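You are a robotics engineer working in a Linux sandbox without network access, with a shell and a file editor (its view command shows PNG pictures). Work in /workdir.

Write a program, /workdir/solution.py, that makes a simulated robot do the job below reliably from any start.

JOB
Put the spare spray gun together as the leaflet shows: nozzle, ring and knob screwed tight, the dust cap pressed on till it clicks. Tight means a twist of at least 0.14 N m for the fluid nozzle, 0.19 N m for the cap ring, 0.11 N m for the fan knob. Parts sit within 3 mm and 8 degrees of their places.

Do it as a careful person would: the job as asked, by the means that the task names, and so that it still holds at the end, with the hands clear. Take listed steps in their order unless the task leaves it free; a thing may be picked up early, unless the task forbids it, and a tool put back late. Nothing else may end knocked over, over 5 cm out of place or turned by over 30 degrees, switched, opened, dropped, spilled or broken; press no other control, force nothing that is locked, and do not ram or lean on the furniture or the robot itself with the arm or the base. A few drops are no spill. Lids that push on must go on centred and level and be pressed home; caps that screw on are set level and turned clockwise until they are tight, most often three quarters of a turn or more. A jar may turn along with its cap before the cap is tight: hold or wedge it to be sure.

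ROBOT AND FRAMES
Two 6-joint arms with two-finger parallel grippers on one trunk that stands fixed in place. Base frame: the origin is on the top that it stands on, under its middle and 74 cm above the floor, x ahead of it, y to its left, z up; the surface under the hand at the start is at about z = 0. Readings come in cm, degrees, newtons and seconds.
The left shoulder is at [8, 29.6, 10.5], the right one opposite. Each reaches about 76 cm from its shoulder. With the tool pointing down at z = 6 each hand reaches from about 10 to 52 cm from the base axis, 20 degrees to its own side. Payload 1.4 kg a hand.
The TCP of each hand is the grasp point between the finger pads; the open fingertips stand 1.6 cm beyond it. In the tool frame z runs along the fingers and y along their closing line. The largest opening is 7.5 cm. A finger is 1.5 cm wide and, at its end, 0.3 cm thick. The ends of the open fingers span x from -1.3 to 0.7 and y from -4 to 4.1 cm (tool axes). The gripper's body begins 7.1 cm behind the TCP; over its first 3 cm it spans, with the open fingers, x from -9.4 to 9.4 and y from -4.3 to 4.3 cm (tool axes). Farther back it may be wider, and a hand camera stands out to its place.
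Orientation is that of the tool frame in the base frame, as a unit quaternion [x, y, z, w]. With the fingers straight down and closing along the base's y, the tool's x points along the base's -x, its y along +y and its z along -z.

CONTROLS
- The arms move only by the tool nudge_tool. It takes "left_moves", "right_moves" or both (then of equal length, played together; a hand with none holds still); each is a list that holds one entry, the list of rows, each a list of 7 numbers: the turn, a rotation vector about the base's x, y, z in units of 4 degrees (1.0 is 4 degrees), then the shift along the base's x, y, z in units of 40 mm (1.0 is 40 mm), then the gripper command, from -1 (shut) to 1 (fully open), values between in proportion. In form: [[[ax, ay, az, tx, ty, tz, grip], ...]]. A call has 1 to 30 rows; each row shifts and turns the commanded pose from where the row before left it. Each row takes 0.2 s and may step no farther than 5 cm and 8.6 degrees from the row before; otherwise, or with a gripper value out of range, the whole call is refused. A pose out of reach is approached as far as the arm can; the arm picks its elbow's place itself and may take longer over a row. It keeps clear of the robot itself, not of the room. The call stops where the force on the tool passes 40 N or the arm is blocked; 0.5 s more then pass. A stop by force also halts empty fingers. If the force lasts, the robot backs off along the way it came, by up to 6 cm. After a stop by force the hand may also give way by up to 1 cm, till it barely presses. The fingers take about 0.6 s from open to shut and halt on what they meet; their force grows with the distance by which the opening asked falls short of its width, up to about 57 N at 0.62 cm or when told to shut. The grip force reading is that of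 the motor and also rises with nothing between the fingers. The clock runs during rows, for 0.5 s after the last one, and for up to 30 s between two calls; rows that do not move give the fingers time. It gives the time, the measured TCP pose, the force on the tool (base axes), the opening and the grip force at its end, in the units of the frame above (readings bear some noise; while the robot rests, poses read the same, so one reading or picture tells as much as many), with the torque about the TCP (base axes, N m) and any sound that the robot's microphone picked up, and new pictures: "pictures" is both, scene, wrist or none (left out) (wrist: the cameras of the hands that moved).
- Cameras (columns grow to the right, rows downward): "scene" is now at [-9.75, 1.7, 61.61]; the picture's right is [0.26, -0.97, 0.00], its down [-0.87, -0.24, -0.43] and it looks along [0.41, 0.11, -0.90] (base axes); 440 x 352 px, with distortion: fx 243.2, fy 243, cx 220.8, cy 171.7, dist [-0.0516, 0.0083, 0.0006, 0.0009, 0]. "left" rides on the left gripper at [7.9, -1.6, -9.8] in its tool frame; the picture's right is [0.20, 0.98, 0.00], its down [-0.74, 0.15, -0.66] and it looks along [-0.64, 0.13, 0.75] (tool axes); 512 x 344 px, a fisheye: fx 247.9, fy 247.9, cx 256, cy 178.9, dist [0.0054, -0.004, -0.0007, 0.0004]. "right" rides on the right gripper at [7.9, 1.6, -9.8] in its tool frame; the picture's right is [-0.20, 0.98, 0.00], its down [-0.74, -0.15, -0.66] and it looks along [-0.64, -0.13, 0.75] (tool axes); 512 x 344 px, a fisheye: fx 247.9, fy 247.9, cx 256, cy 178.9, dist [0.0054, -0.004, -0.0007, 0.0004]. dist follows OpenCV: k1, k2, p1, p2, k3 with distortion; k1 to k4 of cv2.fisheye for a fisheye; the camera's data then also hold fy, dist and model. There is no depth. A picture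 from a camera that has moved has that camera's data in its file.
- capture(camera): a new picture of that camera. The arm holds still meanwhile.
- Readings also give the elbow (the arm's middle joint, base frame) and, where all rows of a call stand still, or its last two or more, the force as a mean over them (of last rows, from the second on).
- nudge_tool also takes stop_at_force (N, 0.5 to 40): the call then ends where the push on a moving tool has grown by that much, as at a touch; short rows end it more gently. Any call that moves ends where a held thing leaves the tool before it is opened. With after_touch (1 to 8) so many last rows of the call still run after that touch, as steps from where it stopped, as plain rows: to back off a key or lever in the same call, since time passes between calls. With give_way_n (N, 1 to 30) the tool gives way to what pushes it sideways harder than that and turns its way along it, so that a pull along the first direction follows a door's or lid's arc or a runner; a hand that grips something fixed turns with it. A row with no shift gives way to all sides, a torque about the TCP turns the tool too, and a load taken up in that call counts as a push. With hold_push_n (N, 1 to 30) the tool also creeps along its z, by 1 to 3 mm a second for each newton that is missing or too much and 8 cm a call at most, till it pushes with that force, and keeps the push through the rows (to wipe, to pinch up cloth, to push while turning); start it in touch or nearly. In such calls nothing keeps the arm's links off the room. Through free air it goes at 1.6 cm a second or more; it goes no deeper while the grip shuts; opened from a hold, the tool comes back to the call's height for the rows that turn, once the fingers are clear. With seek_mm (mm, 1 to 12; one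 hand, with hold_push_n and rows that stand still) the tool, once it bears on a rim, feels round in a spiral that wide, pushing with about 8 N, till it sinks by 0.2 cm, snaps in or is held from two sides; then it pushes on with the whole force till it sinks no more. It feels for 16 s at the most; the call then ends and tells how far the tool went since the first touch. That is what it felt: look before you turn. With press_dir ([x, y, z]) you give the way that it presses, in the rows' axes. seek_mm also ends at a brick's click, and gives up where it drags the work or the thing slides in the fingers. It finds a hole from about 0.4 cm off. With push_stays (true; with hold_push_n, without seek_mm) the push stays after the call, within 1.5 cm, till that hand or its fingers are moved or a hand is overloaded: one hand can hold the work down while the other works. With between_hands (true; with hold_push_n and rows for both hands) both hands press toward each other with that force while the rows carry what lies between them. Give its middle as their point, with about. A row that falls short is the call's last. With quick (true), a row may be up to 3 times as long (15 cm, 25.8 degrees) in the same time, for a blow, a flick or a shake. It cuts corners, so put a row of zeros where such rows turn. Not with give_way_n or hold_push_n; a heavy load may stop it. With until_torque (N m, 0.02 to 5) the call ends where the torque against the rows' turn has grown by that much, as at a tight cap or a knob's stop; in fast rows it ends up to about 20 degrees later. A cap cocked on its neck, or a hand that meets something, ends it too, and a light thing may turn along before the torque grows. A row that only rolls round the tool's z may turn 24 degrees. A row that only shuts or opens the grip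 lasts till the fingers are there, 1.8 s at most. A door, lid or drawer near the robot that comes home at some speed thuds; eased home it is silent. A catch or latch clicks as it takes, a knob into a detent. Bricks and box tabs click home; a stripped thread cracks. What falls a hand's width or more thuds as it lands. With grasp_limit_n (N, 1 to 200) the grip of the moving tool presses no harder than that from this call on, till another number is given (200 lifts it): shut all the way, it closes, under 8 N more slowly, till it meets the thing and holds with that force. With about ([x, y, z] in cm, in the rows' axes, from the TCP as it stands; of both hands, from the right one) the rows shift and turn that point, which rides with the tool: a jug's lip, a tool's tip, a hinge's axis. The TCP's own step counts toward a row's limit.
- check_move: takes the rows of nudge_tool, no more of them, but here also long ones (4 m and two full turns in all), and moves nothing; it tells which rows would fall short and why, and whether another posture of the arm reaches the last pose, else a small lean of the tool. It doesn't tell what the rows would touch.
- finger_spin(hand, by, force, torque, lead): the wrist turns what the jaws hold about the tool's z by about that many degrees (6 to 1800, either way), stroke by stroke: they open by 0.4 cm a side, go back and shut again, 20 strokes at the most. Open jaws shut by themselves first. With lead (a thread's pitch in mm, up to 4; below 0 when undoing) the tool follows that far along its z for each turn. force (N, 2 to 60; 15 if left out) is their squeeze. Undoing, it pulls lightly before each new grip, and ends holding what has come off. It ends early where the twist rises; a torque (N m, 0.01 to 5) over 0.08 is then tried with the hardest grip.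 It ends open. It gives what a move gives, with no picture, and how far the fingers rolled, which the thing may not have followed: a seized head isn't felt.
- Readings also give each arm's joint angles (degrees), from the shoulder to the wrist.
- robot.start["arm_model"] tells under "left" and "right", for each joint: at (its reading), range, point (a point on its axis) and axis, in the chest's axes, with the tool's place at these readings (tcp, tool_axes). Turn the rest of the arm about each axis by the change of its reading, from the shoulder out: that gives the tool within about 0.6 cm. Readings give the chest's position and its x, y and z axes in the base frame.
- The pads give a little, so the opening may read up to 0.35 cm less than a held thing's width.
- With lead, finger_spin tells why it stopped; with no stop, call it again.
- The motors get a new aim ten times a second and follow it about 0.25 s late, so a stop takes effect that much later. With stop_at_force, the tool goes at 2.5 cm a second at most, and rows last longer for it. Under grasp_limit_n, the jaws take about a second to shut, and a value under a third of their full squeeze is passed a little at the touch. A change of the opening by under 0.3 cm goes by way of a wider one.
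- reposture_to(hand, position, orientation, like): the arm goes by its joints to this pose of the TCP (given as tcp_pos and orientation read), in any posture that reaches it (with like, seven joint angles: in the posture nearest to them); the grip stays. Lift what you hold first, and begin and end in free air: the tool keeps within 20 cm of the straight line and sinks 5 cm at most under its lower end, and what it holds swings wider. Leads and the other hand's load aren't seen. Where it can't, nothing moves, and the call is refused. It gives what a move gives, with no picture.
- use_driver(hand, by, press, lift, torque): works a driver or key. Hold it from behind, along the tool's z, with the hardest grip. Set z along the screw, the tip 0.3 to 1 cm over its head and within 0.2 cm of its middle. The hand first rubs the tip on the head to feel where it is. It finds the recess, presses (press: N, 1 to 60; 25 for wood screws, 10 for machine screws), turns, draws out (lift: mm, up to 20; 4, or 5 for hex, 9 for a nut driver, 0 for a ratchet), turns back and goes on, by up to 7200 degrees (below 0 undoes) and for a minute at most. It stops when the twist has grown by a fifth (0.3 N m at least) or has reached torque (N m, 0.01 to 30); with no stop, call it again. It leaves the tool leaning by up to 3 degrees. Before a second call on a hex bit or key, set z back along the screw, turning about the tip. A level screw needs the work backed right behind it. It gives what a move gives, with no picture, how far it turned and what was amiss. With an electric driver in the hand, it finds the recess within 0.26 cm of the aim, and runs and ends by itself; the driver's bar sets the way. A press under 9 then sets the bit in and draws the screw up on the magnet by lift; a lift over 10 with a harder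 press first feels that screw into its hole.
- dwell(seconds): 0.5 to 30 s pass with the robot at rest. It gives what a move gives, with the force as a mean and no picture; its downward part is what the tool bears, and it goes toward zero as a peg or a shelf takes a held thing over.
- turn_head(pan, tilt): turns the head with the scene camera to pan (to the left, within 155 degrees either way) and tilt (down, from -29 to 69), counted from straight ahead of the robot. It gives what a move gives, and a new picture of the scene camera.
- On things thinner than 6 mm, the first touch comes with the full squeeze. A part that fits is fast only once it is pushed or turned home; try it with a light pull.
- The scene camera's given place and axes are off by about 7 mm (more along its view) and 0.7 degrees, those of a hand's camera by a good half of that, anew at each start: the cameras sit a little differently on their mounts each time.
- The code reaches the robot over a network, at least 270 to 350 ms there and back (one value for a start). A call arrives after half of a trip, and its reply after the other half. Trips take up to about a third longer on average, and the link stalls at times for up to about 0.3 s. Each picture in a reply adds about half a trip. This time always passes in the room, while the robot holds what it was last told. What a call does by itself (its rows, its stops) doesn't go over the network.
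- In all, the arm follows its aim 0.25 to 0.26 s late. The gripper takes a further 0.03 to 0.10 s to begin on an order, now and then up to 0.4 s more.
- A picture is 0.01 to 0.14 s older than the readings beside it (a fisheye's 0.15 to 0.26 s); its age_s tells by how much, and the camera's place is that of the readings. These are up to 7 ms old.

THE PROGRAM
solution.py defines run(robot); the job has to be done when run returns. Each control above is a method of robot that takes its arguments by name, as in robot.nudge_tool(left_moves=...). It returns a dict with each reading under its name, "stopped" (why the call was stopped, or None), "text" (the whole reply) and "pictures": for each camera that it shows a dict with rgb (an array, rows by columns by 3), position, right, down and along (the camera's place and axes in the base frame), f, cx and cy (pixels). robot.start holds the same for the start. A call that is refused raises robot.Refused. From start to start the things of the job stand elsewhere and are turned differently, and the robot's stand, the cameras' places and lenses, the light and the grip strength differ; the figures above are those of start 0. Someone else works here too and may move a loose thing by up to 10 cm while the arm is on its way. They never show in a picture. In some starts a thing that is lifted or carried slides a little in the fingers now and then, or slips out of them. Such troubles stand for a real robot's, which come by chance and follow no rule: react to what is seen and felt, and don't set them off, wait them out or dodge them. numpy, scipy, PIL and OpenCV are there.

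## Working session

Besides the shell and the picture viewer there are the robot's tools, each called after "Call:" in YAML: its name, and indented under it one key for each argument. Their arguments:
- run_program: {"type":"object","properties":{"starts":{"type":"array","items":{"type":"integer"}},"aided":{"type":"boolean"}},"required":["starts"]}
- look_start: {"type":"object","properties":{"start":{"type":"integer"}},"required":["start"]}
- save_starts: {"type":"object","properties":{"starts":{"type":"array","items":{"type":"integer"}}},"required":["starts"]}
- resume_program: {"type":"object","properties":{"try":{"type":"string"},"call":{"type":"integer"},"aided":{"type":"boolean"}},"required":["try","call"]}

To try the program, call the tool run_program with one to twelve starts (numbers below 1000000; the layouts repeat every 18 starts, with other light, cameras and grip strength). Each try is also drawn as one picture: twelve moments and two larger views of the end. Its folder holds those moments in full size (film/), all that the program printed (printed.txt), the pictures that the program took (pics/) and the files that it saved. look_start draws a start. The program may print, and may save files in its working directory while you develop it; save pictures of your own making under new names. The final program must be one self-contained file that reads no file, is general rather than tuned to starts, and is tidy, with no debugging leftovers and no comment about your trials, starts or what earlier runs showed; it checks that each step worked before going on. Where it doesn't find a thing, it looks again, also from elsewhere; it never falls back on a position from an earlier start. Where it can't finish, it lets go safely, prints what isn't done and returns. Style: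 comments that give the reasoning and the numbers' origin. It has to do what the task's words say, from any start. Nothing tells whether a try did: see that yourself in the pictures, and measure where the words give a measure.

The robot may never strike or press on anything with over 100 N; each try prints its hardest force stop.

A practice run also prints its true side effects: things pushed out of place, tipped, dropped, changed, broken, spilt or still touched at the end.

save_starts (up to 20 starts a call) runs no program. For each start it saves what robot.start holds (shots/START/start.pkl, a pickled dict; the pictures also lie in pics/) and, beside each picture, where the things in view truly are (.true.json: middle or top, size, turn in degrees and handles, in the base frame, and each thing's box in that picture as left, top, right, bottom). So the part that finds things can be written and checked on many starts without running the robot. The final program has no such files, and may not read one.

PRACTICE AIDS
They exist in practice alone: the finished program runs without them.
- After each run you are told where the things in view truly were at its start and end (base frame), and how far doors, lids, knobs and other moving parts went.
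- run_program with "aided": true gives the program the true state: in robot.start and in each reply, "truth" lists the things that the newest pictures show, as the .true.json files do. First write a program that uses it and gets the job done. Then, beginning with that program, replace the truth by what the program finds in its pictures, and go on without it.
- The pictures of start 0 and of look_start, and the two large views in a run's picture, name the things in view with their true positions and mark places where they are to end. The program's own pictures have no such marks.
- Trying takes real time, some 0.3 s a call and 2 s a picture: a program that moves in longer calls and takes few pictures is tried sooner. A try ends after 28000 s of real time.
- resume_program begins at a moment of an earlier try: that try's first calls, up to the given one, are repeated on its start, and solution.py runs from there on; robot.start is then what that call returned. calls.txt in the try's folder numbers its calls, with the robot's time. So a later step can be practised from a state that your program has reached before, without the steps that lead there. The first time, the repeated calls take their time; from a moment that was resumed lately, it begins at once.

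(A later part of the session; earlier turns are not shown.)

```bash
cd /workdir; cat src/a_geom.py src/b_fit.py
```

```text
import cv2
import numpy as np
from scipy.spatial import ConvexHull
from scipy.spatial.transform import Rotation

X, Y, Z = np.eye(3)


# ---------------------------------------------------------------- poses (4 x 4, cm)

def vec(*values):
    return np.array(values, float)


def unit(v):
    return v / (np.linalg.norm(v, axis=-1, keepdims=True) + 1e-12)


def turn(rotvec_deg):
    return Rotation.from_rotvec(rotvec_deg, degrees=True).as_matrix()


def rotvec(R):
    return Rotation.from_matrix(R[:3, :3]).as_rotvec(degrees=True)


def pose(p=(0, 0, 0), R=np.eye(3)):
    T = np.eye(4)
    T[:3, :3], T[:3, 3] = R, p
    return T


def inv(T):
    return pose(-T[:3, :3].T @ T[:3, 3], T[:3, :3].T)


def apply(T, points):
    return np.asarray(points, float) @ T[:3, :3].T + T[:3, 3]


def shifted(T, d):
    return pose(T[:3, 3] + d, T[:3, :3])


def about(point, rotvec_deg):
    """The motion that turns everything about a point."""
    R = turn(rotvec_deg)
    return pose(point - R @ point, R)


def bearing(v):
    return np.degrees(np.arctan2(v[1], v[0]))


def wrap(angle, period=360.0):
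    return (angle + period / 2) % period - period / 2


def angle_between(a, b):
    return np.degrees(np.arccos(np.clip(unit(a) @ unit(b), -1, 1)))


def swing(a, b):
    """The shortest rotation vector that takes direction a to b."""
    return unit(np.cross(a, b)) * angle_between(a, b)


# ---------------------------------------------------------------- pictures

class Picture:
    """One picture with its lens. T is the camera's pose as the robot reads it."""

    def __init__(self, data):
        u, _, v = np.linalg.svd(np.array([data["right"], data["down"], data["along"]], float).T)
        self.T = pose(data["position"], u @ v)
        self.f = vec(data["f"], data.get("fy", data["f"]))
        self.c = vec(data["cx"], data["cy"])
        self.k = np.array(data["dist"], float)
        self.fisheye = data["model"] == "fisheye"
        self.rgb = np.ascontiguousarray(data["rgb"]).astype(np.float32)
        self.size = vec(*self.rgb.shape[1::-1])

    def project(self, points):
        """Pixels of points that are given in the camera's frame."""
        x, y, z = np.moveaxis(points, -1, 0)
        k = self.k
        if self.fisheye:
            r = np.hypot(x, y) + 1e-12
            t = np.arctan2(r, z)
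            s = np.minimum(t * t, 2.0)
            g = t * (1 + s * (k[0] + s * (k[1] + s * (k[2] + s * k[3])))) / r
            return np.stack([x * g, y * g], -1) * self.f + self.c
        x, y = x / np.maximum(z, 1e-3), y / np.maximum(z, 1e-3)
        s = np.minimum(x * x + y * y, 3.0)
        g = 1 + s * (k[0] + s * (k[1] + s * k[4]))
        return np.stack([x * g + 2 * k[2] * x * y + k[3] * (s + 2 * x * x),
                         y * g + k[2] * (s + 2 * y * y) + 2 * k[3] * x * y], -1) * self.f + self.c

    def rays(self, pixels):
        """Unit rays in the camera's frame: the projection, undone step by step."""
        goal = (np.asarray(pixels, float) - self.c) / self.f
        m = goal.copy()
        for _ in range(3 if self.fisheye else 8):
            r = np.linalg.norm(m, axis=-1, keepdims=True) + 1e-12
            ray = (np.concatenate([m * np.sin(r) / r, np.cos(r)], -1) if self.fisheye
                   else unit(np.concatenate([m, np.ones_like(r)], -1)))
            m = m + goal - (self.project(ray) - self.c) / self.f
        return ray

    def inside(self, pixels, border=3):
        """The fisheye's round frame lies 262 px from the picture's middle."""
        ok = np.all((pixels > border) & (pixels < self.size - 1 - border), -1)
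        return ok & (np.linalg.norm(pixels - self.c, axis=-1) < 255) if self.fisheye else ok

    def sample(self, pixels, image=None):
        image = self.rgb if image is None else image
        grid = pixels.reshape(-1, pixels.shape[-2] if pixels.ndim > 2 else 1, 2).astype(np.float32)
        values = cv2.remap(image, grid, None, cv2.INTER_CUBIC, borderMode=cv2.BORDER_REPLICATE)
        return values.reshape(pixels.shape[:-1] + image.shape[2:])


# ---------------------------------------------------------------- shapes

class Solid:
    """A convex piece of one material. Its outline is traced unless it only hides things."""

    def __init__(self, points, material, traced=True):
        hull = ConvexHull(points)
        self.points = np.asarray(points, float)[hull.vertices]
        self.planes = np.unique(hull.equations.round(5), axis=0)
        self.middle = self.points.mean(0)
        self.radius = np.linalg.norm(self.points - self.middle, axis=1).max()
        self.material, self.traced = material, traced

    def depth(self, eye, rays):
        """How far each ray from the eye goes till it enters; infinite where it misses."""
        out = np.full(len(rays), np.inf)
        near = np.linalg.norm(np.cross(rays, self.middle - eye), axis=1) < self.radius
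        if near.any():
            slope = rays[near] @ self.planes[:, :3].T
            t = -(self.planes[:, :3] @ eye + self.planes[:, 3]) / np.where(np.abs(slope) < 1e-9, 1e-9, slope)
            enter = np.where(slope < -1e-9, t, -np.inf).max(1)
            leave = np.where(slope < -1e-9, np.inf, t).min(1)
            out[near] = np.where((enter < leave) & (enter > 0), enter, np.inf)
        return out

    def outline(self, eye):
        """The corners of the silhouette as the eye sees it, in their order."""
        w = unit(self.middle - eye)
        u = unit(np.cross(w, X if abs(w[0]) < 0.8 else Y))
        d = self.points - eye
        flat = np.stack([d @ u, d @ np.cross(w, u)], -1) / np.maximum(d @ w, 1e-3)[:, None]
        return self.points[cv2.convexHull((1000 * flat).astype(np.float32), returnPoints=False)[:, 0]]


class Mark:
    """A closed line on a flat face: the rim of a hole or of a label."""

    def __init__(self, points, normal, material):
        self.points, self.normal, self.material = np.asarray(points, float), np.asarray(normal, float), material
        self.middle = self.points.mean(0)


def circle(radius, z, n=40, at=(0, 0)):
    a = np.arange(n) * 2 * np.pi / n
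    return np.stack([at[0] + radius * np.cos(a), at[1] + radius * np.sin(a), np.full(n, z)], -1)


def lathe(profile, material, n=40, at=(0, 0), traced=True):
    """A turned piece from its (radius, height) corners."""
    return Solid(np.vstack([circle(r, z, n, at) for r, z in profile]), material, traced)


def block(xs, ys, zs, material, bevel=0.0, traced=True):
    """A box whose edges are rounded with the given radius."""
    round_ = np.unique(unit(vec(*np.ndindex(3, 3, 3))[1:]).round(6), axis=0) if bevel else np.zeros((1, 3))
    low, high = np.array([xs, ys, zs], float).T
    corners = [np.where(side, high - bevel, low + bevel) + bevel * round_ * np.where(side, 1, -1)
               for side in np.ndindex(2, 2, 2)]
    return Solid(np.vstack(corners), material, traced)


def first_hit(scene, rays):
    """Depth, and piece, that each ray meets first. A scene lists (pieces, pose in the camera's frame)."""
    depth, hit = np.full(len(rays), np.inf), np.full(len(rays), None)
    for pieces, T in scene:
        eye, local = inv(T)[:3, 3], rays @ T[:3, :3]
        for piece in pieces:
            if isinstance(piece, Solid):
                d = piece.depth(eye, local)
                hit[d < depth] = piece
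                depth = np.minimum(depth, d)
    return depth, hit


# ---------------------------------------------------------------- fitting shapes to edges

class Contour:
    """Points along the visible edges of a shape, with their outward normals in the picture."""

    def __init__(self, picture, pieces, T, others=(), spacing=2.5):
        eye = inv(T)[:3, 3]
        points, tangents, owners = [np.zeros((0, 3))], [np.zeros((0, 3))], []
        for piece in pieces:
            if isinstance(piece, Solid):
                if not piece.traced:
                    continue
                corners = piece.outline(eye)
            elif unit(eye - piece.middle) @ piece.normal > 0.2:
                corners = piece.points
            else:
                continue
            corners = np.vstack([corners, corners[:1]])
            rays = unit(corners - eye)
            along = np.r_[0, np.cumsum(np.linalg.norm(np.diff(rays, axis=0), axis=1))] * picture.f[0]
            at = np.arange(spacing / 2, along[-1], spacing)
            i = np.searchsorted(along, at) - 1
            step = corners[i + 1] - corners[i]
            points.append(corners[i] + step * ((at - along[i]) / (along[i + 1] - along[i]))[:, None])
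            outward = np.cross(rays[0], rays[1]) @ (piece.middle - eye) < 0
            tangents.append(unit(step) * (1 if outward else -1))
            owners += [piece] * len(at)
        points, tangents, owners = np.vstack(points), np.vstack(tangents), np.array(owners, object)
        seen = apply(T, points)
        pixels = picture.project(seen)
        t = unit(picture.project(apply(T, points + 0.01 * tangents)) - pixels)
        normals = np.stack([-t[:, 1], t[:, 0]], -1)
        # An edge counts where its own piece shows just inside it, and other material just outside.
        scene = [(pieces, T), *others]
        distance = np.linalg.norm(seen, axis=1)
        inner_depth, inner = first_hit(scene, picture.rays(pixels - 0.8 * normals))
        outer_depth, outer = first_hit(scene, picture.rays(pixels + 1.8 * normals))
        keep = picture.inside(pixels)
        for i, piece in enumerate(owners):
            if isinstance(piece, Solid):
                keep[i] &= inner[i] is piece and outer_depth[i] > distance[i] - 0.6
                keep[i] &= outer[i] is None or outer[i].material != piece.material
            else:
                keep[i] &= min(inner_depth[i], outer_depth[i]) > distance[i] - 0.6
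        self.points, self.pixels, self.normals = points[keep], pixels[keep], normals[keep]
        self.owners = owners[keep]
        self.materials = np.array([piece.material for piece in self.owners], str)


def edges_along(picture, contour, reach):
    """The four strongest colour steps within reach of each point: offsets (px) and strengths (0 to 1)."""
    steps = np.arange(-reach - 1.5, reach + 1.51, 0.5)
    n = contour.normals[:, None]
    line = contour.pixels[:, None] + steps[:, None] * n
    colours = sum(picture.sample(line + side * n[..., ::-1] * (1, -1)) for side in (-0.9, 0, 0.9)) / 3
    # Steps are judged against the local brightness, so that shade does not hide an edge.
    slope = np.linalg.norm(colours[:, 3:] + colours[:, 2:-1] - colours[:, 1:-2] - colours[:, :-3], axis=-1) / 2
    a, b, c = slope[:, :-2], slope[:, 1:-1], slope[:, 2:]
    offset = (steps[2:-3] + 0.25) + 0.25 * (a - c) / np.minimum(a - 2 * b + c, -1e-6)
    level = b / (9 + 0.04 * colours[:, 2:-3].mean(-1))
    strength = np.where((b > a) & (b >= c), level ** 2 / (1 + level ** 2), 0)
    strength *= np.minimum(1, 1.8 * b / (b.max(1, keepdims=True) + 1e-6)) ** 0.5
    best = np.argsort(-strength, axis=1)[:, :4]
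    return np.take_along_axis(offset, best, 1), np.take_along_axis(strength, best, 1)


def match_edges(offsets, strengths, expected, width):
    """For each point the likeliest edge near its expected offset, and how much to trust it."""
    likely = strengths * np.exp(-0.5 * ((offsets - expected[:, None]) / width) ** 2)
    pick = likely.argmax(1)[:, None]
    top = np.take_along_axis(likely, pick, 1)[:, 0]
    trust = top * top / (likely.sum(1) + 0.08) / (top + 0.25)
    return np.take_along_axis(offsets, pick, 1)[:, 0], trust


def pixel_jacobian(picture, contour, T, pivot):
    """Pixels along each normal for a shift (cm) and a turn (degrees) about the pivot, in the shape's axes."""
    seen = apply(T, contour.points)
    by_shift = np.stack([((picture.project(seen + 0.01 * T[:3, i]) - contour.pixels) * contour.normals).sum(1)
                         for i in range(3)], -1) / 0.01
    return np.hstack([by_shift, np.radians(np.cross(contour.points - pivot, by_shift))])


def moved(T, step, pivot):
    return T @ pose(step[:3]) @ about(pivot, step[3:])


def difference(T0, T, pivot):
    D = inv(T0) @ T
    return np.r_[apply(D, pivot) - pivot, rotvec(D)]


class Fit:
    """The pose of a shape in a picture that best lays its edges on the picture's.

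    spread: how far the pose may be from the prior (three shifts in cm, three turns in degrees).
    support: the share of the outline that lies on an edge; cov: the uncertainty that remains."""

    def __init__(self, picture, pieces, prior, spread, others=(), pivot=(0, 0, 0), start=None, reach=6):
        pivot = np.asarray(pivot, float)
        spread = np.asarray(spread, float)
        stiffness = np.linalg.inv(spread) if spread.ndim == 2 else np.diag(1 / spread ** 2)
        self.T = prior if start is None else start
        self.support, self.count, self.cov = 0.0, 0, np.linalg.inv(stiffness)
        for reach, widths in ((reach, np.geomspace(reach / 2, 1.2, 6)), (3, (1.2, 1, 0.8)), (2, (0.8, 0.7, 0.7))):
            self.contour = Contour(picture, pieces, self.T, others)
            if len(self.contour.points) < 12:
                self.support = 0.0
                return
            offsets, strengths = edges_along(picture, self.contour, reach)
            J = pixel_jacobian(picture, self.contour, self.T, pivot)
            off, step = difference(prior, self.T, pivot), np.zeros(6)
            for width in np.repeat(widths, 2):
                found, trust = match_edges(offsets, strengths, J @ step, width)
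                # Neighbouring points err alike, so each counts as if it were good to 1 px only.
                H = (J.T * trust) @ J + stiffness
                step = np.linalg.solve(H, J.T @ (trust * found) - stiffness @ off)
            self.T = moved(self.T, step, pivot)
        self.errors, self.trust = found - J @ step, trust
        self.support, self.count, self.cov = float(np.mean(np.minimum(trust / 0.5, 1))), len(trust), np.linalg.inv(H)


def slide_to_edges(picture, pieces, T, others=(), reach=24, likeness=None):
    """The pose turned about the camera to where the outline meets most edges: a start for Fit.

    likeness maps a material to a picture of how well each pixel suits it."""
    contour = Contour(picture, pieces, T, others, spacing=3.5)
    if len(contour.points) < 12:
        return T
    soft = cv2.GaussianBlur(picture.rgb, (0, 0), 1.0)
    scale = 9 + 0.04 * soft.mean(-1, keepdims=True)
    gx, gy = (cv2.Sobel(soft, cv2.CV_32F, *d, ksize=3) / 4 / scale for d in ((1, 0), (0, 1)))
    pad = reach + 4
    side = 2 * reach + 1
    gx, gy = (np.pad(g, ((pad, pad), (pad, pad), (0, 0))) for g in (gx, gy))
    likeness = {name: np.pad(image, pad) for name, image in (likeness or {}).items()}
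    score = np.zeros((side, side))

    def window(image, pixel):
        u, v = np.rint(pixel).astype(int) + 4
        return image[v:v + side, u:u + side]

    for pixel, n, material in zip(contour.pixels, contour.normals, contour.materials):
        level = ((window(gx, pixel) * n[0] + window(gy, pixel) * n[1]) ** 2).sum(-1)
        score += level / (1 + level)
        if material in likeness:
            score += window(likeness[material], pixel - 2.5 * n) - window(likeness[material], pixel + 2.5 * n)
    shifts = np.moveaxis(np.mgrid[-reach:reach + 1, -reach:reach + 1], 0, -1)[..., ::-1]
    score *= 1 - 0.1 * (shifts ** 2).sum(-1) / reach ** 2
    shift = shifts[np.unravel_index(score.argmax(), score.shape)]
    middle = contour.pixels.mean(0)
    return pose(R=turn(swing(picture.rays(middle), picture.rays(middle + shift)))) @ T
```

```bash
cd /workdir; cat src/c_shapes.py src/e_kin.py src/g_find.py
```

```text
# ---------------------------------------------------------------- the hand

def fingers(gap):
    """The two blades in the tool's frame; sizes are from their outlines in the hand cameras."""
    pieces = []
    for side in (1, -1):
        def section(z, front, back, inner, outer, back_outer):
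            return [(x, side * (gap / 2 + y), z)
                    for x, y in ((front, inner), (front, outer), (back, inner), (back, back_outer))]
        tip = section(1.6, 0.4, -0.62, 0.03, 0.16, 0.16) + section(1.3, 0.7, -0.84, 0.03, 0.2, 0.17)
        bend = section(-1.17, 0.7, -2.66, 0.0, 0.62, 0.3)
        root = section(-4.3, 0.7, -4.96, 0.15, 1.84, 0.6)
        pieces += [Solid(tip + bend, "finger"), Solid(bend + root, "finger")]
    return pieces + [block((-9.4, 1), (-7, 7), (-10, -3.8), "finger", traced=False)]


def hand_balls(gap, camera):
    """Balls (x, y, z, radius) that cover the blades, the slides, the motor and the camera on its rod."""
    blade = [(0.2, 0.1, 1.3, 0.3), (-0.5, 0.1, 1.2, 0.3), (0.2, 0.2, 0, 0.45), (-1.3, 0.2, 0, 0.45),
             (0.1, 0.4, -1.5, 0.6), (-2.3, 0.3, -1.5, 0.6), (0, 0.8, -3, 0.8), (-3.3, 0.6, -3, 0.8),
             (-0.2, 1.2, -5, 1.2), (-2.6, 1.2, -5, 1.2), (-5, 1, -5, 1.2),
             (-0.4, 1.2, -7, 1.4), (-3, 1.2, -7, 1.4), (-5.8, 1.2, -7, 1.4), (-8.6, 0.8, -7, 1.3)]
    balls = [(x, side * (gap / 2 + y), z, r) for x, y, z, r in blade for side in (1, -1)]
    balls += [(x, y, -8.6, 1.9) for x in (-8, -5.5, -3, -0.6) for y in (-2.7, 0, 2.7)]
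    balls += [(-4.4, 0, z, 3.3) for z in (-12, -15, -18)] + [(-8.4, 0, -11, 1.8)]
    balls += [(x, camera[1], -11.5, 0.9) for x in (1, 3, 5, 7)]
    return np.array(balls + [(*(camera + (1.0, 0, -1.1)), 2.3)])


# ---------------------------------------------------------------- the gun and the leaflet

# The gun's frame: z up its axis from the table, x away from the labels, the FAN arm along -y.
# All sizes were measured by fitting these shapes to hand-camera pictures from many sides.
HEAD_TOP, POST_TOP, NEEDLE_TOP = 15.2, 17.2, 18.3
STUD, ARM_TOP, STUD_TOP = vec(0, -6.7, 0), 12.0, 13.2


def label(x, ys, zs):
    return Mark([(x, ys[0], zs[0]), (x, ys[1], zs[0]), (x, ys[1], zs[1]), (x, ys[0], zs[1])], -X, "label")


GUN = [block((-4.5, 4.5), (-6, 6), (0, 0.6), "iron", 0.08),
       block((-3.2, 3.2), (-3.42, 3.42), (0, 4.75), "iron", 0.45),
       lathe([(2.1, 4.7), (2.1, 7.8)], "black"),
       block((-2.61, 2.61), (-2.61, 2.61), (7.8, 13.2), "brass", 0.33),
       lathe([(1.89, 13.2), (1.89, HEAD_TOP)], "steel"),
       lathe([(0.45, HEAD_TOP), (0.45, POST_TOP)], "steel", 16),
       lathe([(0.1, POST_TOP), (0.1, NEEDLE_TOP)], "steel", 8, traced=False),
       block((-1.41, 1.41), (-8.01, -2.3), (9.2, ARM_TOP), "steel", 0.25),
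       lathe([(0.29, ARM_TOP), (0.29, STUD_TOP)], "steel", 12, at=STUD),
       block((2.6, 4.2), (-1.9, 1.9), (9, 12.5), "pipes", traced=False),
       label(-2.63, (-2, 2), (9.9, 11.1))]

# The leaflet's frame: x along its lower edge, y toward its back. The sheet is 42 x 30 cm and leans
# by 30 degrees on a foot. Its print, from dark (#) to blank (.), is what the search looks for.
LEAFLET = Solid([(x, y, z) for x in (-21, 21) for y, z in ((-9.65, 0), (5.5, 26.5), (6, 26.5), (9.65, 0))], "paper")
LEAFLET_PRINT = (
    ".+.+++.++..+.+++.++..++.++................",
    ".+++.+++++.+++++++...+++++................",
    ".+.......#....+#+#.....+.#....+++#....+#+.",
    ".+.......+...+++++...+...+...+++++...++#+.",
    "...+#+....................................",
    "...###++..................................",
    "...###++...+##......+.......#+......##....",
    "..+####.....+.......+.......+.......#+....",
    ".+######...+++.....+##......++......++....",
    "...++++...++#+++...+##+....+##+....+#++...",
    ".........++++++++.+++++++.+++++....++++++.",
    ".#....##+#....##+#....##+........+++.+++..",
    ".+...++++....+++.+...+.+...+#+............",
    ".................+.........+##............",
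    "...+#+......++...+..+......###+#+######+..",
    "...###+....+##...#..#+.....###+#+#####+#+.",
    "...+##......#+...++.+.....+####..######+..",
    "...+##+....+##...+++++...+######..........",
    "..+#+++++..+##+..+++++....+++##...........",
    "+++++++++.++++++++++.+++++++++++++++++++++",
)


# ---------------------------------------------------------------- kinematics

def hand_axes(heading, pitch):
    """The tool's axes when it leans forward by pitch from straight down, facing that heading."""
    return turn(Z * heading) @ turn(Y * (180 - pitch))


class Chain:
    """One arm's six joints (degrees), for many postures at once."""

    JOINTS = [0, 1, 3, 4, 5, 6]     # the third entry of the robot's lists is no joint

    def __init__(self, start, side):
        model = start["arm_model"][side]
        chest = pose(start["chest position"], np.array(start["chest axes"], float).T)
        self.at = np.array(model["at"], float)[self.JOINTS]
        self.low, self.high = np.array(model["range"], float)[self.JOINTS].T
        self.points = apply(chest, model["point"])[self.JOINTS]
        self.axes = unit(np.array(model["axis"], float)[self.JOINTS] @ chest[:3, :3].T)
        u, _, v = np.linalg.svd(np.array(model["tool_axes"], float).T)
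        self.tool = chest @ pose(model["tcp"], u @ v)
        self.base = self.points[0] * (1, 1, 0)
        self.cross = np.cross(np.eye(3)[None], self.axes[:, None])

    def forward(self, q):
        """Tool poses, and each joint's point and axis."""
        a = np.radians(np.atleast_2d(q) - self.at)[..., None, None]
        turns = np.eye(3) + np.sin(a) * self.cross + (1 - np.cos(a)) * (self.cross @ self.cross)
        R, t = np.tile(np.eye(3), (len(a), 1, 1)), np.zeros((len(a), 3))
        points, axes = [], []
        for i, (point, axis) in enumerate(zip(self.points, self.axes)):
            points.append(R @ point + t)
            axes.append(R @ axis)
            R = R @ turns[:, i]
            t = points[-1] - R @ point
        T = np.tile(np.eye(4), (len(a), 1, 1))
        T[:, :3, :3], T[:, :3, 3] = R, t
        return T @ self.tool, np.stack(points, 1), np.stack(axes, 1)

    def jacobian(self, q):
        """The tool's shift (cm) and turn (degrees) for a degree of each joint."""
        T, points, axes = self.forward(q)
        return T, np.concatenate([np.radians(np.cross(axes, T[:, None, :3, 3] - points)), axes], 2).transpose(0, 2, 1)

    def inverse(self, poses, seed=None):
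        """Postures for these tool poses, and how many degrees each keeps from the joints' ends (-99: none)."""
        poses = np.asarray(poses).reshape(-1, 4, 4)
        if seed is None:
            q = np.tile(vec(0, 25, 80, 60, 90, 0), (len(poses), 1))
            wrist = poses[:, :3] @ vec(-4.4, 0, -16.5, 1)
            out = bearing((wrist - self.base).T)
            q[:, 0] = self.at[0] + self.axes[0, 2] * (out - bearing(self.points[4] - self.base))
            q[:, 5] = np.sign(self.axes[5] @ self.tool[:3, 2]) * wrap(out + 90 - bearing(poses[:, :2, 1].T))
        else:
            q = np.broadcast_to(seed, (len(poses), 6)).astype(float)
        weight = vec(1, 1, 1, 0.3, 0.3, 0.3)
        for _ in range(25):
            T, J = self.jacobian(q)
            turns = Rotation.from_matrix(poses[:, :3, :3] @ T[:, :3, :3].transpose(0, 2, 1)).as_rotvec(degrees=True)
            error = np.hstack([poses[:, :3, 3] - T[:, :3, 3], turns]) * weight
            if np.abs(error).max() < 1e-3:
                break
            J = J * weight[:, None]
            Jt = J.transpose(0, 2, 1)
            step = np.linalg.solve(Jt @ J + 1e-4 * np.eye(6), Jt @ error[..., None])[..., 0]
            q = q + step * np.minimum(1, 25 / (np.abs(step).max(1, keepdims=True) + 1e-9))
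        room = np.minimum(q - self.low, self.high - q).min(1)
        return q, np.where(np.abs(error).max(1) < 0.02, room, -99)

    def links(self, q):
        """The base, upper arm, forearm and wrist as rods: (one end, other end, radius)."""
        _, p, axes = self.forward(q)
        foot = np.broadcast_to(self.base, p[:, 0].shape)
        return [(foot, p[:, 1], 5.0), (p[:, 1], p[:, 2], 4.6), (p[:, 2], p[:, 3], 5.0),
                (p[:, 4] - 4 * axes[:, 4] * np.sign(((p[:, 4] - p[:, 5]) * axes[:, 4]).sum(1))[:, None], p[:, 4], 4.0)]


def rod_distance(points, a, b):
    """Distance of points (postures x points x 3) from rods (postures x 3)."""
    d, ab = points - a[:, None], (b - a)[:, None]
    t = np.clip((d * ab).sum(-1) / (ab * ab).sum(-1), 0, 1)
    return np.linalg.norm(d - t[..., None] * ab, axis=-1)


# ---------------------------------------------------------------- finding things

def on_table(x, y, heading):
    return pose((x, y, 0), turn(Z * heading))


def onto_plane(picture, camera, pixels, z):
    """Where the rays of these pixels meet the level plane at height z."""
    rays = picture.rays(pixels) @ camera[:3, :3].T
    return camera[:3, 3] + rays * ((z - camera[2, 3]) / np.minimum(rays[..., 2], -1e-3))[..., None]


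def brass_likeness(picture):
    r, g, b = np.moveaxis(cv2.GaussianBlur(picture.rgb, (0, 0), 0.8), -1, 0)
    warm = (r + g) / 2
    return np.clip(((warm - b) / (warm + 10) - 0.22) / 0.15, 0, 1) * (g > 0.65 * r)


def placed_points(points, places):
    """Points of a thing, for many places (x, y, heading) on the table."""
    c, s = (f(np.radians(places[:, 2:])) for f in (np.cos, np.sin))
    x, y, z = points.T
    return np.stack([places[:, :1] + c * x - s * y, places[:, 1:2] + s * x + c * y, np.tile(z, (len(places), 1))], -1)


def grid(*ranges):
    return np.stack(np.meshgrid(*[np.arange(*r) for r in ranges], indexing="ij"), -1).reshape(-1, len(ranges))


def find_leaflet(picture, camera, hidden):
    """The leaflet's pose and how well its print correlates there. hidden marks the robot's pixels."""
    shade = np.array([["#+.".index(c) for c in row] for row in LEAFLET_PRINT], np.float32)
    row, column = np.indices(shade.shape)
    up = 30.4 - 1.5 * (row + 0.5)
    face = np.stack([column - 20.5, -9.65 + 0.5 * up, 0.866 * up], -1)
    view = inv(camera)

    def scores(places, blur, stride):
        grey = cv2.GaussianBlur(picture.rgb.mean(-1), (0, 0), blur)
        model = cv2.GaussianBlur(shade, (0, 0), blur / 3)[::stride, ::2].ravel()
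        pixels = picture.project(apply(view, placed_points(face[::stride, ::2].reshape(-1, 3), places)))
        u, v = np.moveaxis(np.clip(np.rint(pixels), 0, picture.size - 1).astype(int), -1, 0)
        seen = picture.inside(pixels, 0) & ~hidden[v, u]
        n = seen.sum(1, keepdims=True) + 1e-6
        a, b = ((w - (w * seen).sum(1, keepdims=True) / n) * seen for w in (grey[v, u], model))
        return (a * b).sum(1) / np.sqrt((a * a).sum(1) * (b * b).sum(1) + 1e-6) * (n[:, 0] / len(model)) ** 0.3

    places = grid((30, 80, 2.0), (-50, 60, 2.0), (-150, -20, 6.0))
    coarse = np.concatenate([scores(chunk, 3.5, 2) for chunk in np.array_split(places, 20)])
    best = (-1, None)
    for place in places[np.argsort(-coarse)[:8]]:
        for step, blur in ((1, 2.2), (0.5, 1.2), (0.25, 1.2)):
            near = place + grid((-2, 3), (-2, 3), (-2, 3)) * vec(1, 1, 2) * step
            score = scores(near, blur, 1)
            place = near[score.argmax()]
        best = max(best, (score.max(), place), key=lambda found: found[0])
    return on_table(*best[1]), best[0]


def find_gun(picture, camera, hidden):
    """The gun's pose and the support of its outline: it is sought under each patch of brass colour."""
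    brass = brass_likeness(picture) * ~hidden
    count, _, stats, middles = cv2.connectedComponentsWithStats((brass > 0.5).astype(np.uint8))
    grey = picture.rgb.mean(-1)
    likeness = {"brass": brass, "iron": np.clip(2.2 - 2.2 * grey / np.median(grey), 0, 1)}
    view, best = inv(camera), (None, 0.0)
    for i in np.argsort(-stats[1:, cv2.CC_STAT_AREA])[:4] + 1:
        spot = onto_plane(picture, camera, middles[i], 10.5)
        for heading in range(-90, 121, 15):
            prior = view @ on_table(*spot[:2], heading)
            start = slide_to_edges(picture, GUN, prior, reach=5, likeness=likeness)
            fit = Fit(picture, GUN, prior, (2, 2, 0.8, 0.7, 0.7, 10), start=start, reach=4)
            brass_edge = fit.contour.materials == "brass"
            inside = picture.sample(fit.contour.pixels - 2 * fit.contour.normals, brass)[brass_edge]
            score = fit.support * (0.5 + 0.5 * min(1, 2 * inside.sum() / max(len(inside), 1)))
            if score > best[1]:
                T = camera @ fit.T
                best = on_table(T[0, 3], T[1, 3], bearing(T[:, 0])), score
    return best
```

```bash
cd /workdir; cat tmp/v.py tmp/dims.py tmp/base.py tmp/t10.py tmp/mo.py tmp/crop.py
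```

```text
import sys,json,pickle,glob,os
sys.path.insert(0,'/workdir/tmp')
from crop import crop,sheet
_src=''.join(open(f).read() for f in sorted(glob.glob('/workdir/src/[a-y]_*.py')))
exec(compile(_src,'/workdir/tmp/_all.py','exec'))
open('/workdir/tmp/_all.py','w').write(_src)
np.set_printoptions(precision=2,suppress=True,linewidth=170)
def load(path):
    path=path.replace('.png','')
    d=json.load(open(path+'.json')); d['rgb']=cv2.imread(path+'.png')[...,::-1].copy()
    p=Picture(d); p.name=path; return p
def start(s): return pickle.load(open(f'/workdir/shots/{s}/start.pkl','rb'))
def draw(pic,sets,sc=3,box=None,label=None,margin=15):
    """sets: list of (pixels,color bgr)"""
    allp=np.vstack([s[0] for s in sets]+[np.zeros((0,2))])
    if box is None:
        if len(allp)==0: box=(0,0,*pic.size.astype(int))
        else:
            lo=np.maximum(allp.min(0)-margin,0).astype(int); hi=np.minimum(allp.max(0)+margin,pic.size).astype(int); box=(*lo,*hi)
    x0,y0,x1,y1=box
    im=cv2.resize(np.clip(pic.rgb,0,255).astype(np.uint8)[y0:y1,x0:x1,::-1],None,fx=sc,fy=sc,interpolation=cv2.INTER_CUBIC)
    for px,col in sets:
        for u,v in px:
            cv2.circle(im,(int(((u-x0+.5)*sc-.5)*16),int(((v-y0+.5)*sc-.5)*16)),12 if sc>2 else 8,col,-1,cv2.LINE_AA,4)
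    if pic.fisheye: im=im[::-1,::-1].copy()
    if label: cv2.putText(im,label,(3,12),0,0.4,(0,255,255),1)
    return im
# generic calibration of model dimensions over many pictures, poses marginalised
from v import *
def calibrate(build,P,obs,free,iters=5,reach=4,prior=0.3,width=0.9,verbose=True):
    """build(P,o)->(pieces,others(T)); obs: dict(pic,T,prior,spread,pivot)"""
    P=dict(P)
    for it in range(iters):
        H=np.eye(len(free))/prior**2; g=np.zeros(len(free)); sup=[]; rms=[]
        for o in obs:
            pic=o['pic']; pieces,oth=build(P,o); pv=np.array(o.get('pivot',(0,0,0)),float)
            f=Fit(pic,pieces,o['prior'],o['spread'],oth,pv,start=o['T'],reach=reach); o['T']=f.T; o['fit']=f
            if f.support<0.1: continue
            c=Contour(pic,pieces,f.T,oth); off,st=edges_along(pic,c,reach)
            found,tr=match_edges(off,st,np.zeros(len(off)),width if it>1 else 2*width)
            J=pixel_jacobian(pic,c,f.T,pv)
            eye=inv(f.T)[:3,3]; idx={id(p):i for i,p in enumerate(pieces)}; own=np.array([idx[id(p)] for p in c.owners])
            def dist(pcs,only):
                out=np.zeros(len(own))
                for i in only:
                    m=own==i
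                    if not m.any(): continue
                    p=pcs[i]; q=p.outline(eye) if isinstance(p,Solid) else p.points
                    # signed offset along the normal to the outline, on the tangent plane
                    px=c.pixels[m]; n=c.normals[m]
                    q=np.vstack([q,q[:1]]); q=np.vstack([np.linspace(q[k],q[k+1],12,endpoint=False) if np.linalg.norm(q[k]-q[k+1])>.4 else q[k:k+1] for k in range(len(q)-1)]+[q[:1]])
                    a=pic.project(apply(f.T,q)); A=a[:-1]; B=a[1:]-A
                    t=np.clip(((px[:,None]-A)*B).sum(-1)/((B*B).sum(-1)+1e-12),0,1); D=A+t[...,None]*B-px[:,None]
                    k=(D*D).sum(-1).argmin(1); out[m]=(D[np.arange(len(k)),k]*n).sum(-1)
                return out
            K=[]
            for k in free:
                p2=build({**P,k:P[k]+0.02},o)[0]
                ch=[i for i,(a,b) in enumerate(zip(pieces,p2)) if a.points.shape!=b.points.shape or np.abs(a.points-b.points).max()>1e-9]
                K.append((dist(p2,ch)-dist(pieces,ch))/0.02)
            K=np.array(K).T
            S=np.diag(1/np.array(o['spread'],float)**2); d=difference(o['prior'],f.T,pv)
            Hpp=(J.T*tr)@J+S; Hpk=(J.T*tr)@K; gp=J.T@(tr*found)-S@d
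            H+=(K.T*tr)@K-Hpk.T@np.linalg.solve(Hpp,Hpk); g+=K.T@(tr*found)-Hpk.T@np.linalg.solve(Hpp,gp)
            sup.append(f.support); rms.append(np.sqrt((tr*found**2).sum()/tr.sum()))
        d=np.linalg.solve(H,g)
        for k,x in zip(free,d): P[k]+=float(np.clip(x,-.25,.25))
        if verbose: print(it,'n',len(sup),'support',np.mean(sup).round(3),'rms',np.mean(rms).round(3),'step',np.abs(d).max().round(3),flush=True)
    sd=np.sqrt(np.diag(np.linalg.inv(H)))
    print(', '.join(f'{k}={P[k]:.3f}({s:.3f})' for k,s in zip(free,sd)))
    return P
def overlay(pic,f,sc=3,box=None,label=None):
    c=f.contour; good=f.trust>0.3
    return draw(pic,[(c.pixels[good],(0,255,0)),(c.pixels[~good],(0,0,255))],sc,box,label)
MOUNT={'left':pose([7.88,-1.6,-9.77],Rotation.from_matrix(np.array([[0.203,0.9792,0],[-0.7385,0.1533,-0.6566],[-0.643,0.1333,0.7542]]).T).as_matrix()),
'right':pose([7.88,1.6,-9.77],Rotation.from_matrix(np.array([[-0.203,0.9792,0],[-0.7385,-0.1533,-0.6566],[-0.643,-0.1333,0.7542]]).T).as_matrix())}
def toolfit(pic,h,gap=7.5):
    T=inv(MOUNT[h]); F=fingers(gap)
    S=slide_to_edges(pic,F,T,reach=20,likeness={'finger':np.clip((90-pic.rgb.mean(-1))/30,0,1)})
    return Fit(pic,F,T,[.35,.35,.35,.35,.35,.35],pivot=MOUNT[h][:3,3],start=S,reach=8)
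def brassy(pic):
    r,g,b=np.moveaxis(cv2.GaussianBlur(pic.rgb,(0,0),1),-1,0)
    return np.clip((((r+g)/2-b)/((r+g)/2+10)-0.2)/0.15,0,1)*(g>0.65*r)
GP=dict(px=4.35,py=5.95,pt=.8,qx=3.05,qy=3.3,qt=4.7,qv=.25,nr=2.1,bx=2.6,by=2.55,bb=8.0,bt=13.2,bv=.2,hr=1.85,ht=15.2,pr=.43,post=17.2,tip=18.3,er=.1,ax=1.3,ay=8.0,ab=9.3,at=12.05,av=.15,sy=6.64,sr=.3,st=13.24,ly=1.8,l0=10,l1=11.1,lx=.02,f0=4.75,f1=6.6,fz0=10.1,fz1=11.2,pcx=0,pcy=0)
def gunmodel(P,o=None):
    g=type('g',(),P)
    S=[block((g.pcx-g.px,g.pcx+g.px),(g.pcy-g.py,g.pcy+g.py),(0,g.pt),'iron',.08),block((-g.qx,g.qx),(-g.qy,g.qy),(0,g.qt),'iron',g.qv),
       lathe([(g.nr,g.qt),(g.nr,g.bb)],'black'),block((-g.bx,g.bx),(-g.by,g.by),(g.bb,g.bt),'brass',g.bv),
       lathe([(g.hr,g.bt),(g.hr,g.ht)],'steel'),lathe([(g.pr,g.ht),(g.pr,g.post)],'steel',16),lathe([(g.er,g.post),(g.er,g.tip)],'steel',8,traced=False),
       block((-g.ax,g.ax),(-g.ay,-g.by+.3),(g.ab,g.at),'steel',g.av),lathe([(g.sr,g.at),(g.sr,g.st)],'steel',12,at=(0,-g.sy)),
       block((g.bx,g.bx+1.6),(-1.9,1.9),(9,12.5),'pipes',traced=False)]
    x=-g.bx-g.lx; S.append(Mark([(x,-g.ly,g.l0),(x,g.ly,g.l0),(x,g.ly,g.l1),(x,-g.ly,g.l1)],-X,'label'))
    x=-g.ax-g.lx; S.append(Mark([(x,-g.f0,g.fz0),(x,-g.f1,g.fz0),(x,-g.f1,g.fz1),(x,-g.f0,g.fz1)],-X,'label'))
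    return S,(o or {}).get('others',())
def truth(s,cam='scene'): return {t['name']:t for t in json.load(open(f'/workdir/shots/{s}/pics/000_{cam}.true.json'))['things']}
import numpy as np, cv2, pickle, time
from scipy.spatial.transform import Rotation as Rot
DOWN = Rot.from_quat([0,1,0,0])
def ori(yaw=0,pitch=0,roll=0):
    # pitch>0 : fingers point forward
    return Rot.from_euler('z',yaw,degrees=True)*Rot.from_euler('y',-pitch,degrees=True)*Rot.from_euler('x',roll,degrees=True)*DOWN
class Arm:
    def __init__(s,robot,h):
        s.r=robot; s.h=h; s.last=robot.start; s.grip=1.0
        s.cp=s.p.copy(); s.cR=s.R
    @property
    def p(s): return np.array(s.last[s.h+'_tcp_pos'],float)
    @property
    def R(s): return Rot.from_quat(s.last[s.h+'_orientation'])
    def rows(s,rows,**kw):
        s.last=s.r.nudge_tool(**{s.h+'_moves':[[list(map(float,r)) for r in rows]]},**kw)
        return s.last
    def go(s,p,R=None,step=3.0,astep=7,hold=1,fromcmd=False,**kw):
        p=np.array(p,float); p0,R0=(s.cp,s.cR) if fromcmd else (s.p,s.R)
        R=R0 if R is None else R
        d=p-p0; w=(R*R0.inv()).as_rotvec(degrees=True)
        n=int(max(1,np.ceil(np.linalg.norm(d)/step),np.ceil(np.linalg.norm(w)/astep)))
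        rows=[[*(w/n/4),*(d/n/4),s.grip]]*n+[[0]*6+[s.grip]]*hold
        while len(rows)>30:
            s.rows(rows[:30]); rows=rows[30:]
        r=s.rows(rows,**kw); s.cp=p; s.cR=R
        print(s.h,'go',np.round(p,2),'->',s.p,'err',np.round(s.p-p,2),'rot err',np.round((s.R*R.inv()).as_rotvec(degrees=True),1),r['stopped'],r[s.h+'_ft_force'])
        return r
from dims import *
import time
ims=[]
def hidden_by(pic,cam,d):
    m=np.zeros(pic.rgb.shape[:2],np.uint8)
    for h in ('left','right'):
        c=Chain(d,h); q=np.array(d[h+'_joint angles'])[c.JOINTS]; T=c.forward(q)[0][0]
        B=hand_balls(7.5,MOUNT[h][:3,3]); B=np.c_[apply(T,B[:,:3]),B[:,3]]
        for a,b,r in c.links(q): B=np.vstack([B,np.c_[np.linspace(a[0],b[0],10),np.full(10,r)]])
        P=apply(inv(cam),B[:,:3]); px=pic.project(P)
        for (u,v),r in zip(px,(B[:,3]+.7)*pic.f[0]/P[:,2]): cv2.circle(m,(int(u),int(v)),int(r),1,-1)
    return m>0
for s in range(18):
    d=start(s); pic=Picture(d['pictures']['scene']); t=truth(s)['leaflet']; hid=hidden_by(pic,pic.T,d)
    t0=time.time(); L,sc=find_leaflet(pic,pic.T,hid); t1=time.time()
    px=pic.project(apply(inv(pic.T)@L,LEAFLET.points)); m=hid.astype(np.uint8); cv2.fillConvexPoly(m,cv2.convexHull(px.astype(np.int32)),1)
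    G,gs=find_gun(pic,pic.T,m>0)
    print(s,'leaflet',round(sc,2),L[:2,3]-t['centre'][:2],round(bearing(L[:,0])-t['yaw'],1),'gun',G[:2,3],round(bearing(G[:,0]),1),round(gs,2),round(t1-t0,1),round(time.time()-t1,1))
    ims.append(draw(pic,[(Contour(pic,GUN,inv(pic.T)@G,spacing=1.5).pixels,(0,0,255))],3,margin=8))
    if s in (0,17): big=pic.rgb[...,::-1].copy(); big[hid]*=.6; ims.append(cv2.resize(big.astype(np.uint8),None,fx=.5,fy=.5))
sheet('a.png',ims,7)
import sys,cv2,numpy as np
# usage: mo.py out cols scale rot files...
out,cols,sc,rot=sys.argv[1],int(sys.argv[2]),float(sys.argv[3]),int(sys.argv[4])
ims=[]
for f in sys.argv[5:]:
    im=cv2.imread(f)
    if rot: im=im[::-1,::-1].copy()
    im=cv2.resize(im,None,fx=sc,fy=sc,interpolation=cv2.INTER_CUBIC)
    cv2.putText(im,f.split('/')[-1][:-4],(3,14),0,0.5,(0,255,255),1)
    ims.append(im)
H=max(i.shape[0] for i in ims);W=max(i.shape[1] for i in ims)
ims=[cv2.copyMakeBorder(i,0,H-i.shape[0],0,W-i.shape[1],0) for i in ims]
while len(ims)%cols: ims.append(ims[0]*0)
cv2.imwrite(out,np.vstack([np.hstack(ims[i:i+cols]) for i in range(0,len(ims),cols)]))
import sys,cv2,numpy as np
# crop.py out cols scale  file:x0,y0,x1,y1 ...  (coordinates in the 180deg rotated picture), with tick marks
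def crop(f,box,sc,rot=True,im=None):
    im=cv2.imread(f) if im is None else im
    if rot: im=im[::-1,::-1]
    x0,y0,x1,y1=box
    im=cv2.copyMakeBorder(im,0,200,0,200,0)
    c=cv2.resize(im[y0:y1,x0:x1],None,fx=sc,fy=sc,interpolation=cv2.INTER_CUBIC)
    for x in range((x0//10+1)*10,x1,10):
        X=int((x-x0+.5)*sc); cv2.line(c,(X,0),(X,6),(0,255,255),1)
        if x%20==0: cv2.putText(c,str(x),(X-12,18),0,0.4,(0,255,255),1)
    for y in range((y0//10+1)*10,y1,10):
        Y=int((y-y0+.5)*sc); cv2.line(c,(0,Y),(6,Y),(0,255,255),1)
        if y%20==0: cv2.putText(c,str(y),(8,Y+4),0,0.4,(0,255,255),1)
    return c
def sheet(out,ims,cols):
    H=max(i.shape[0] for i in ims);W=max(i.shape[1] for i in ims)
    ims=[cv2.copyMakeBorder(i,0,H-i.shape[0],0,W-i.shape[1],0) for i in ims]
    while len(ims)%cols: ims.append(ims[0]*0)
    cv2.imwrite(out,np.vstack([np.hstack(ims[i:i+cols]) for i in range(0,len(ims),cols)]))
if __name__=='__main__':
    out,cols,sc=sys.argv[1],int(sys.argv[2]),int(sys.argv[3])
    sheet(out,[crop(a.split(':')[0],list(map(int,a.split(':')[1].split(','))),sc) for a in sys.argv[4:]],cols)
```

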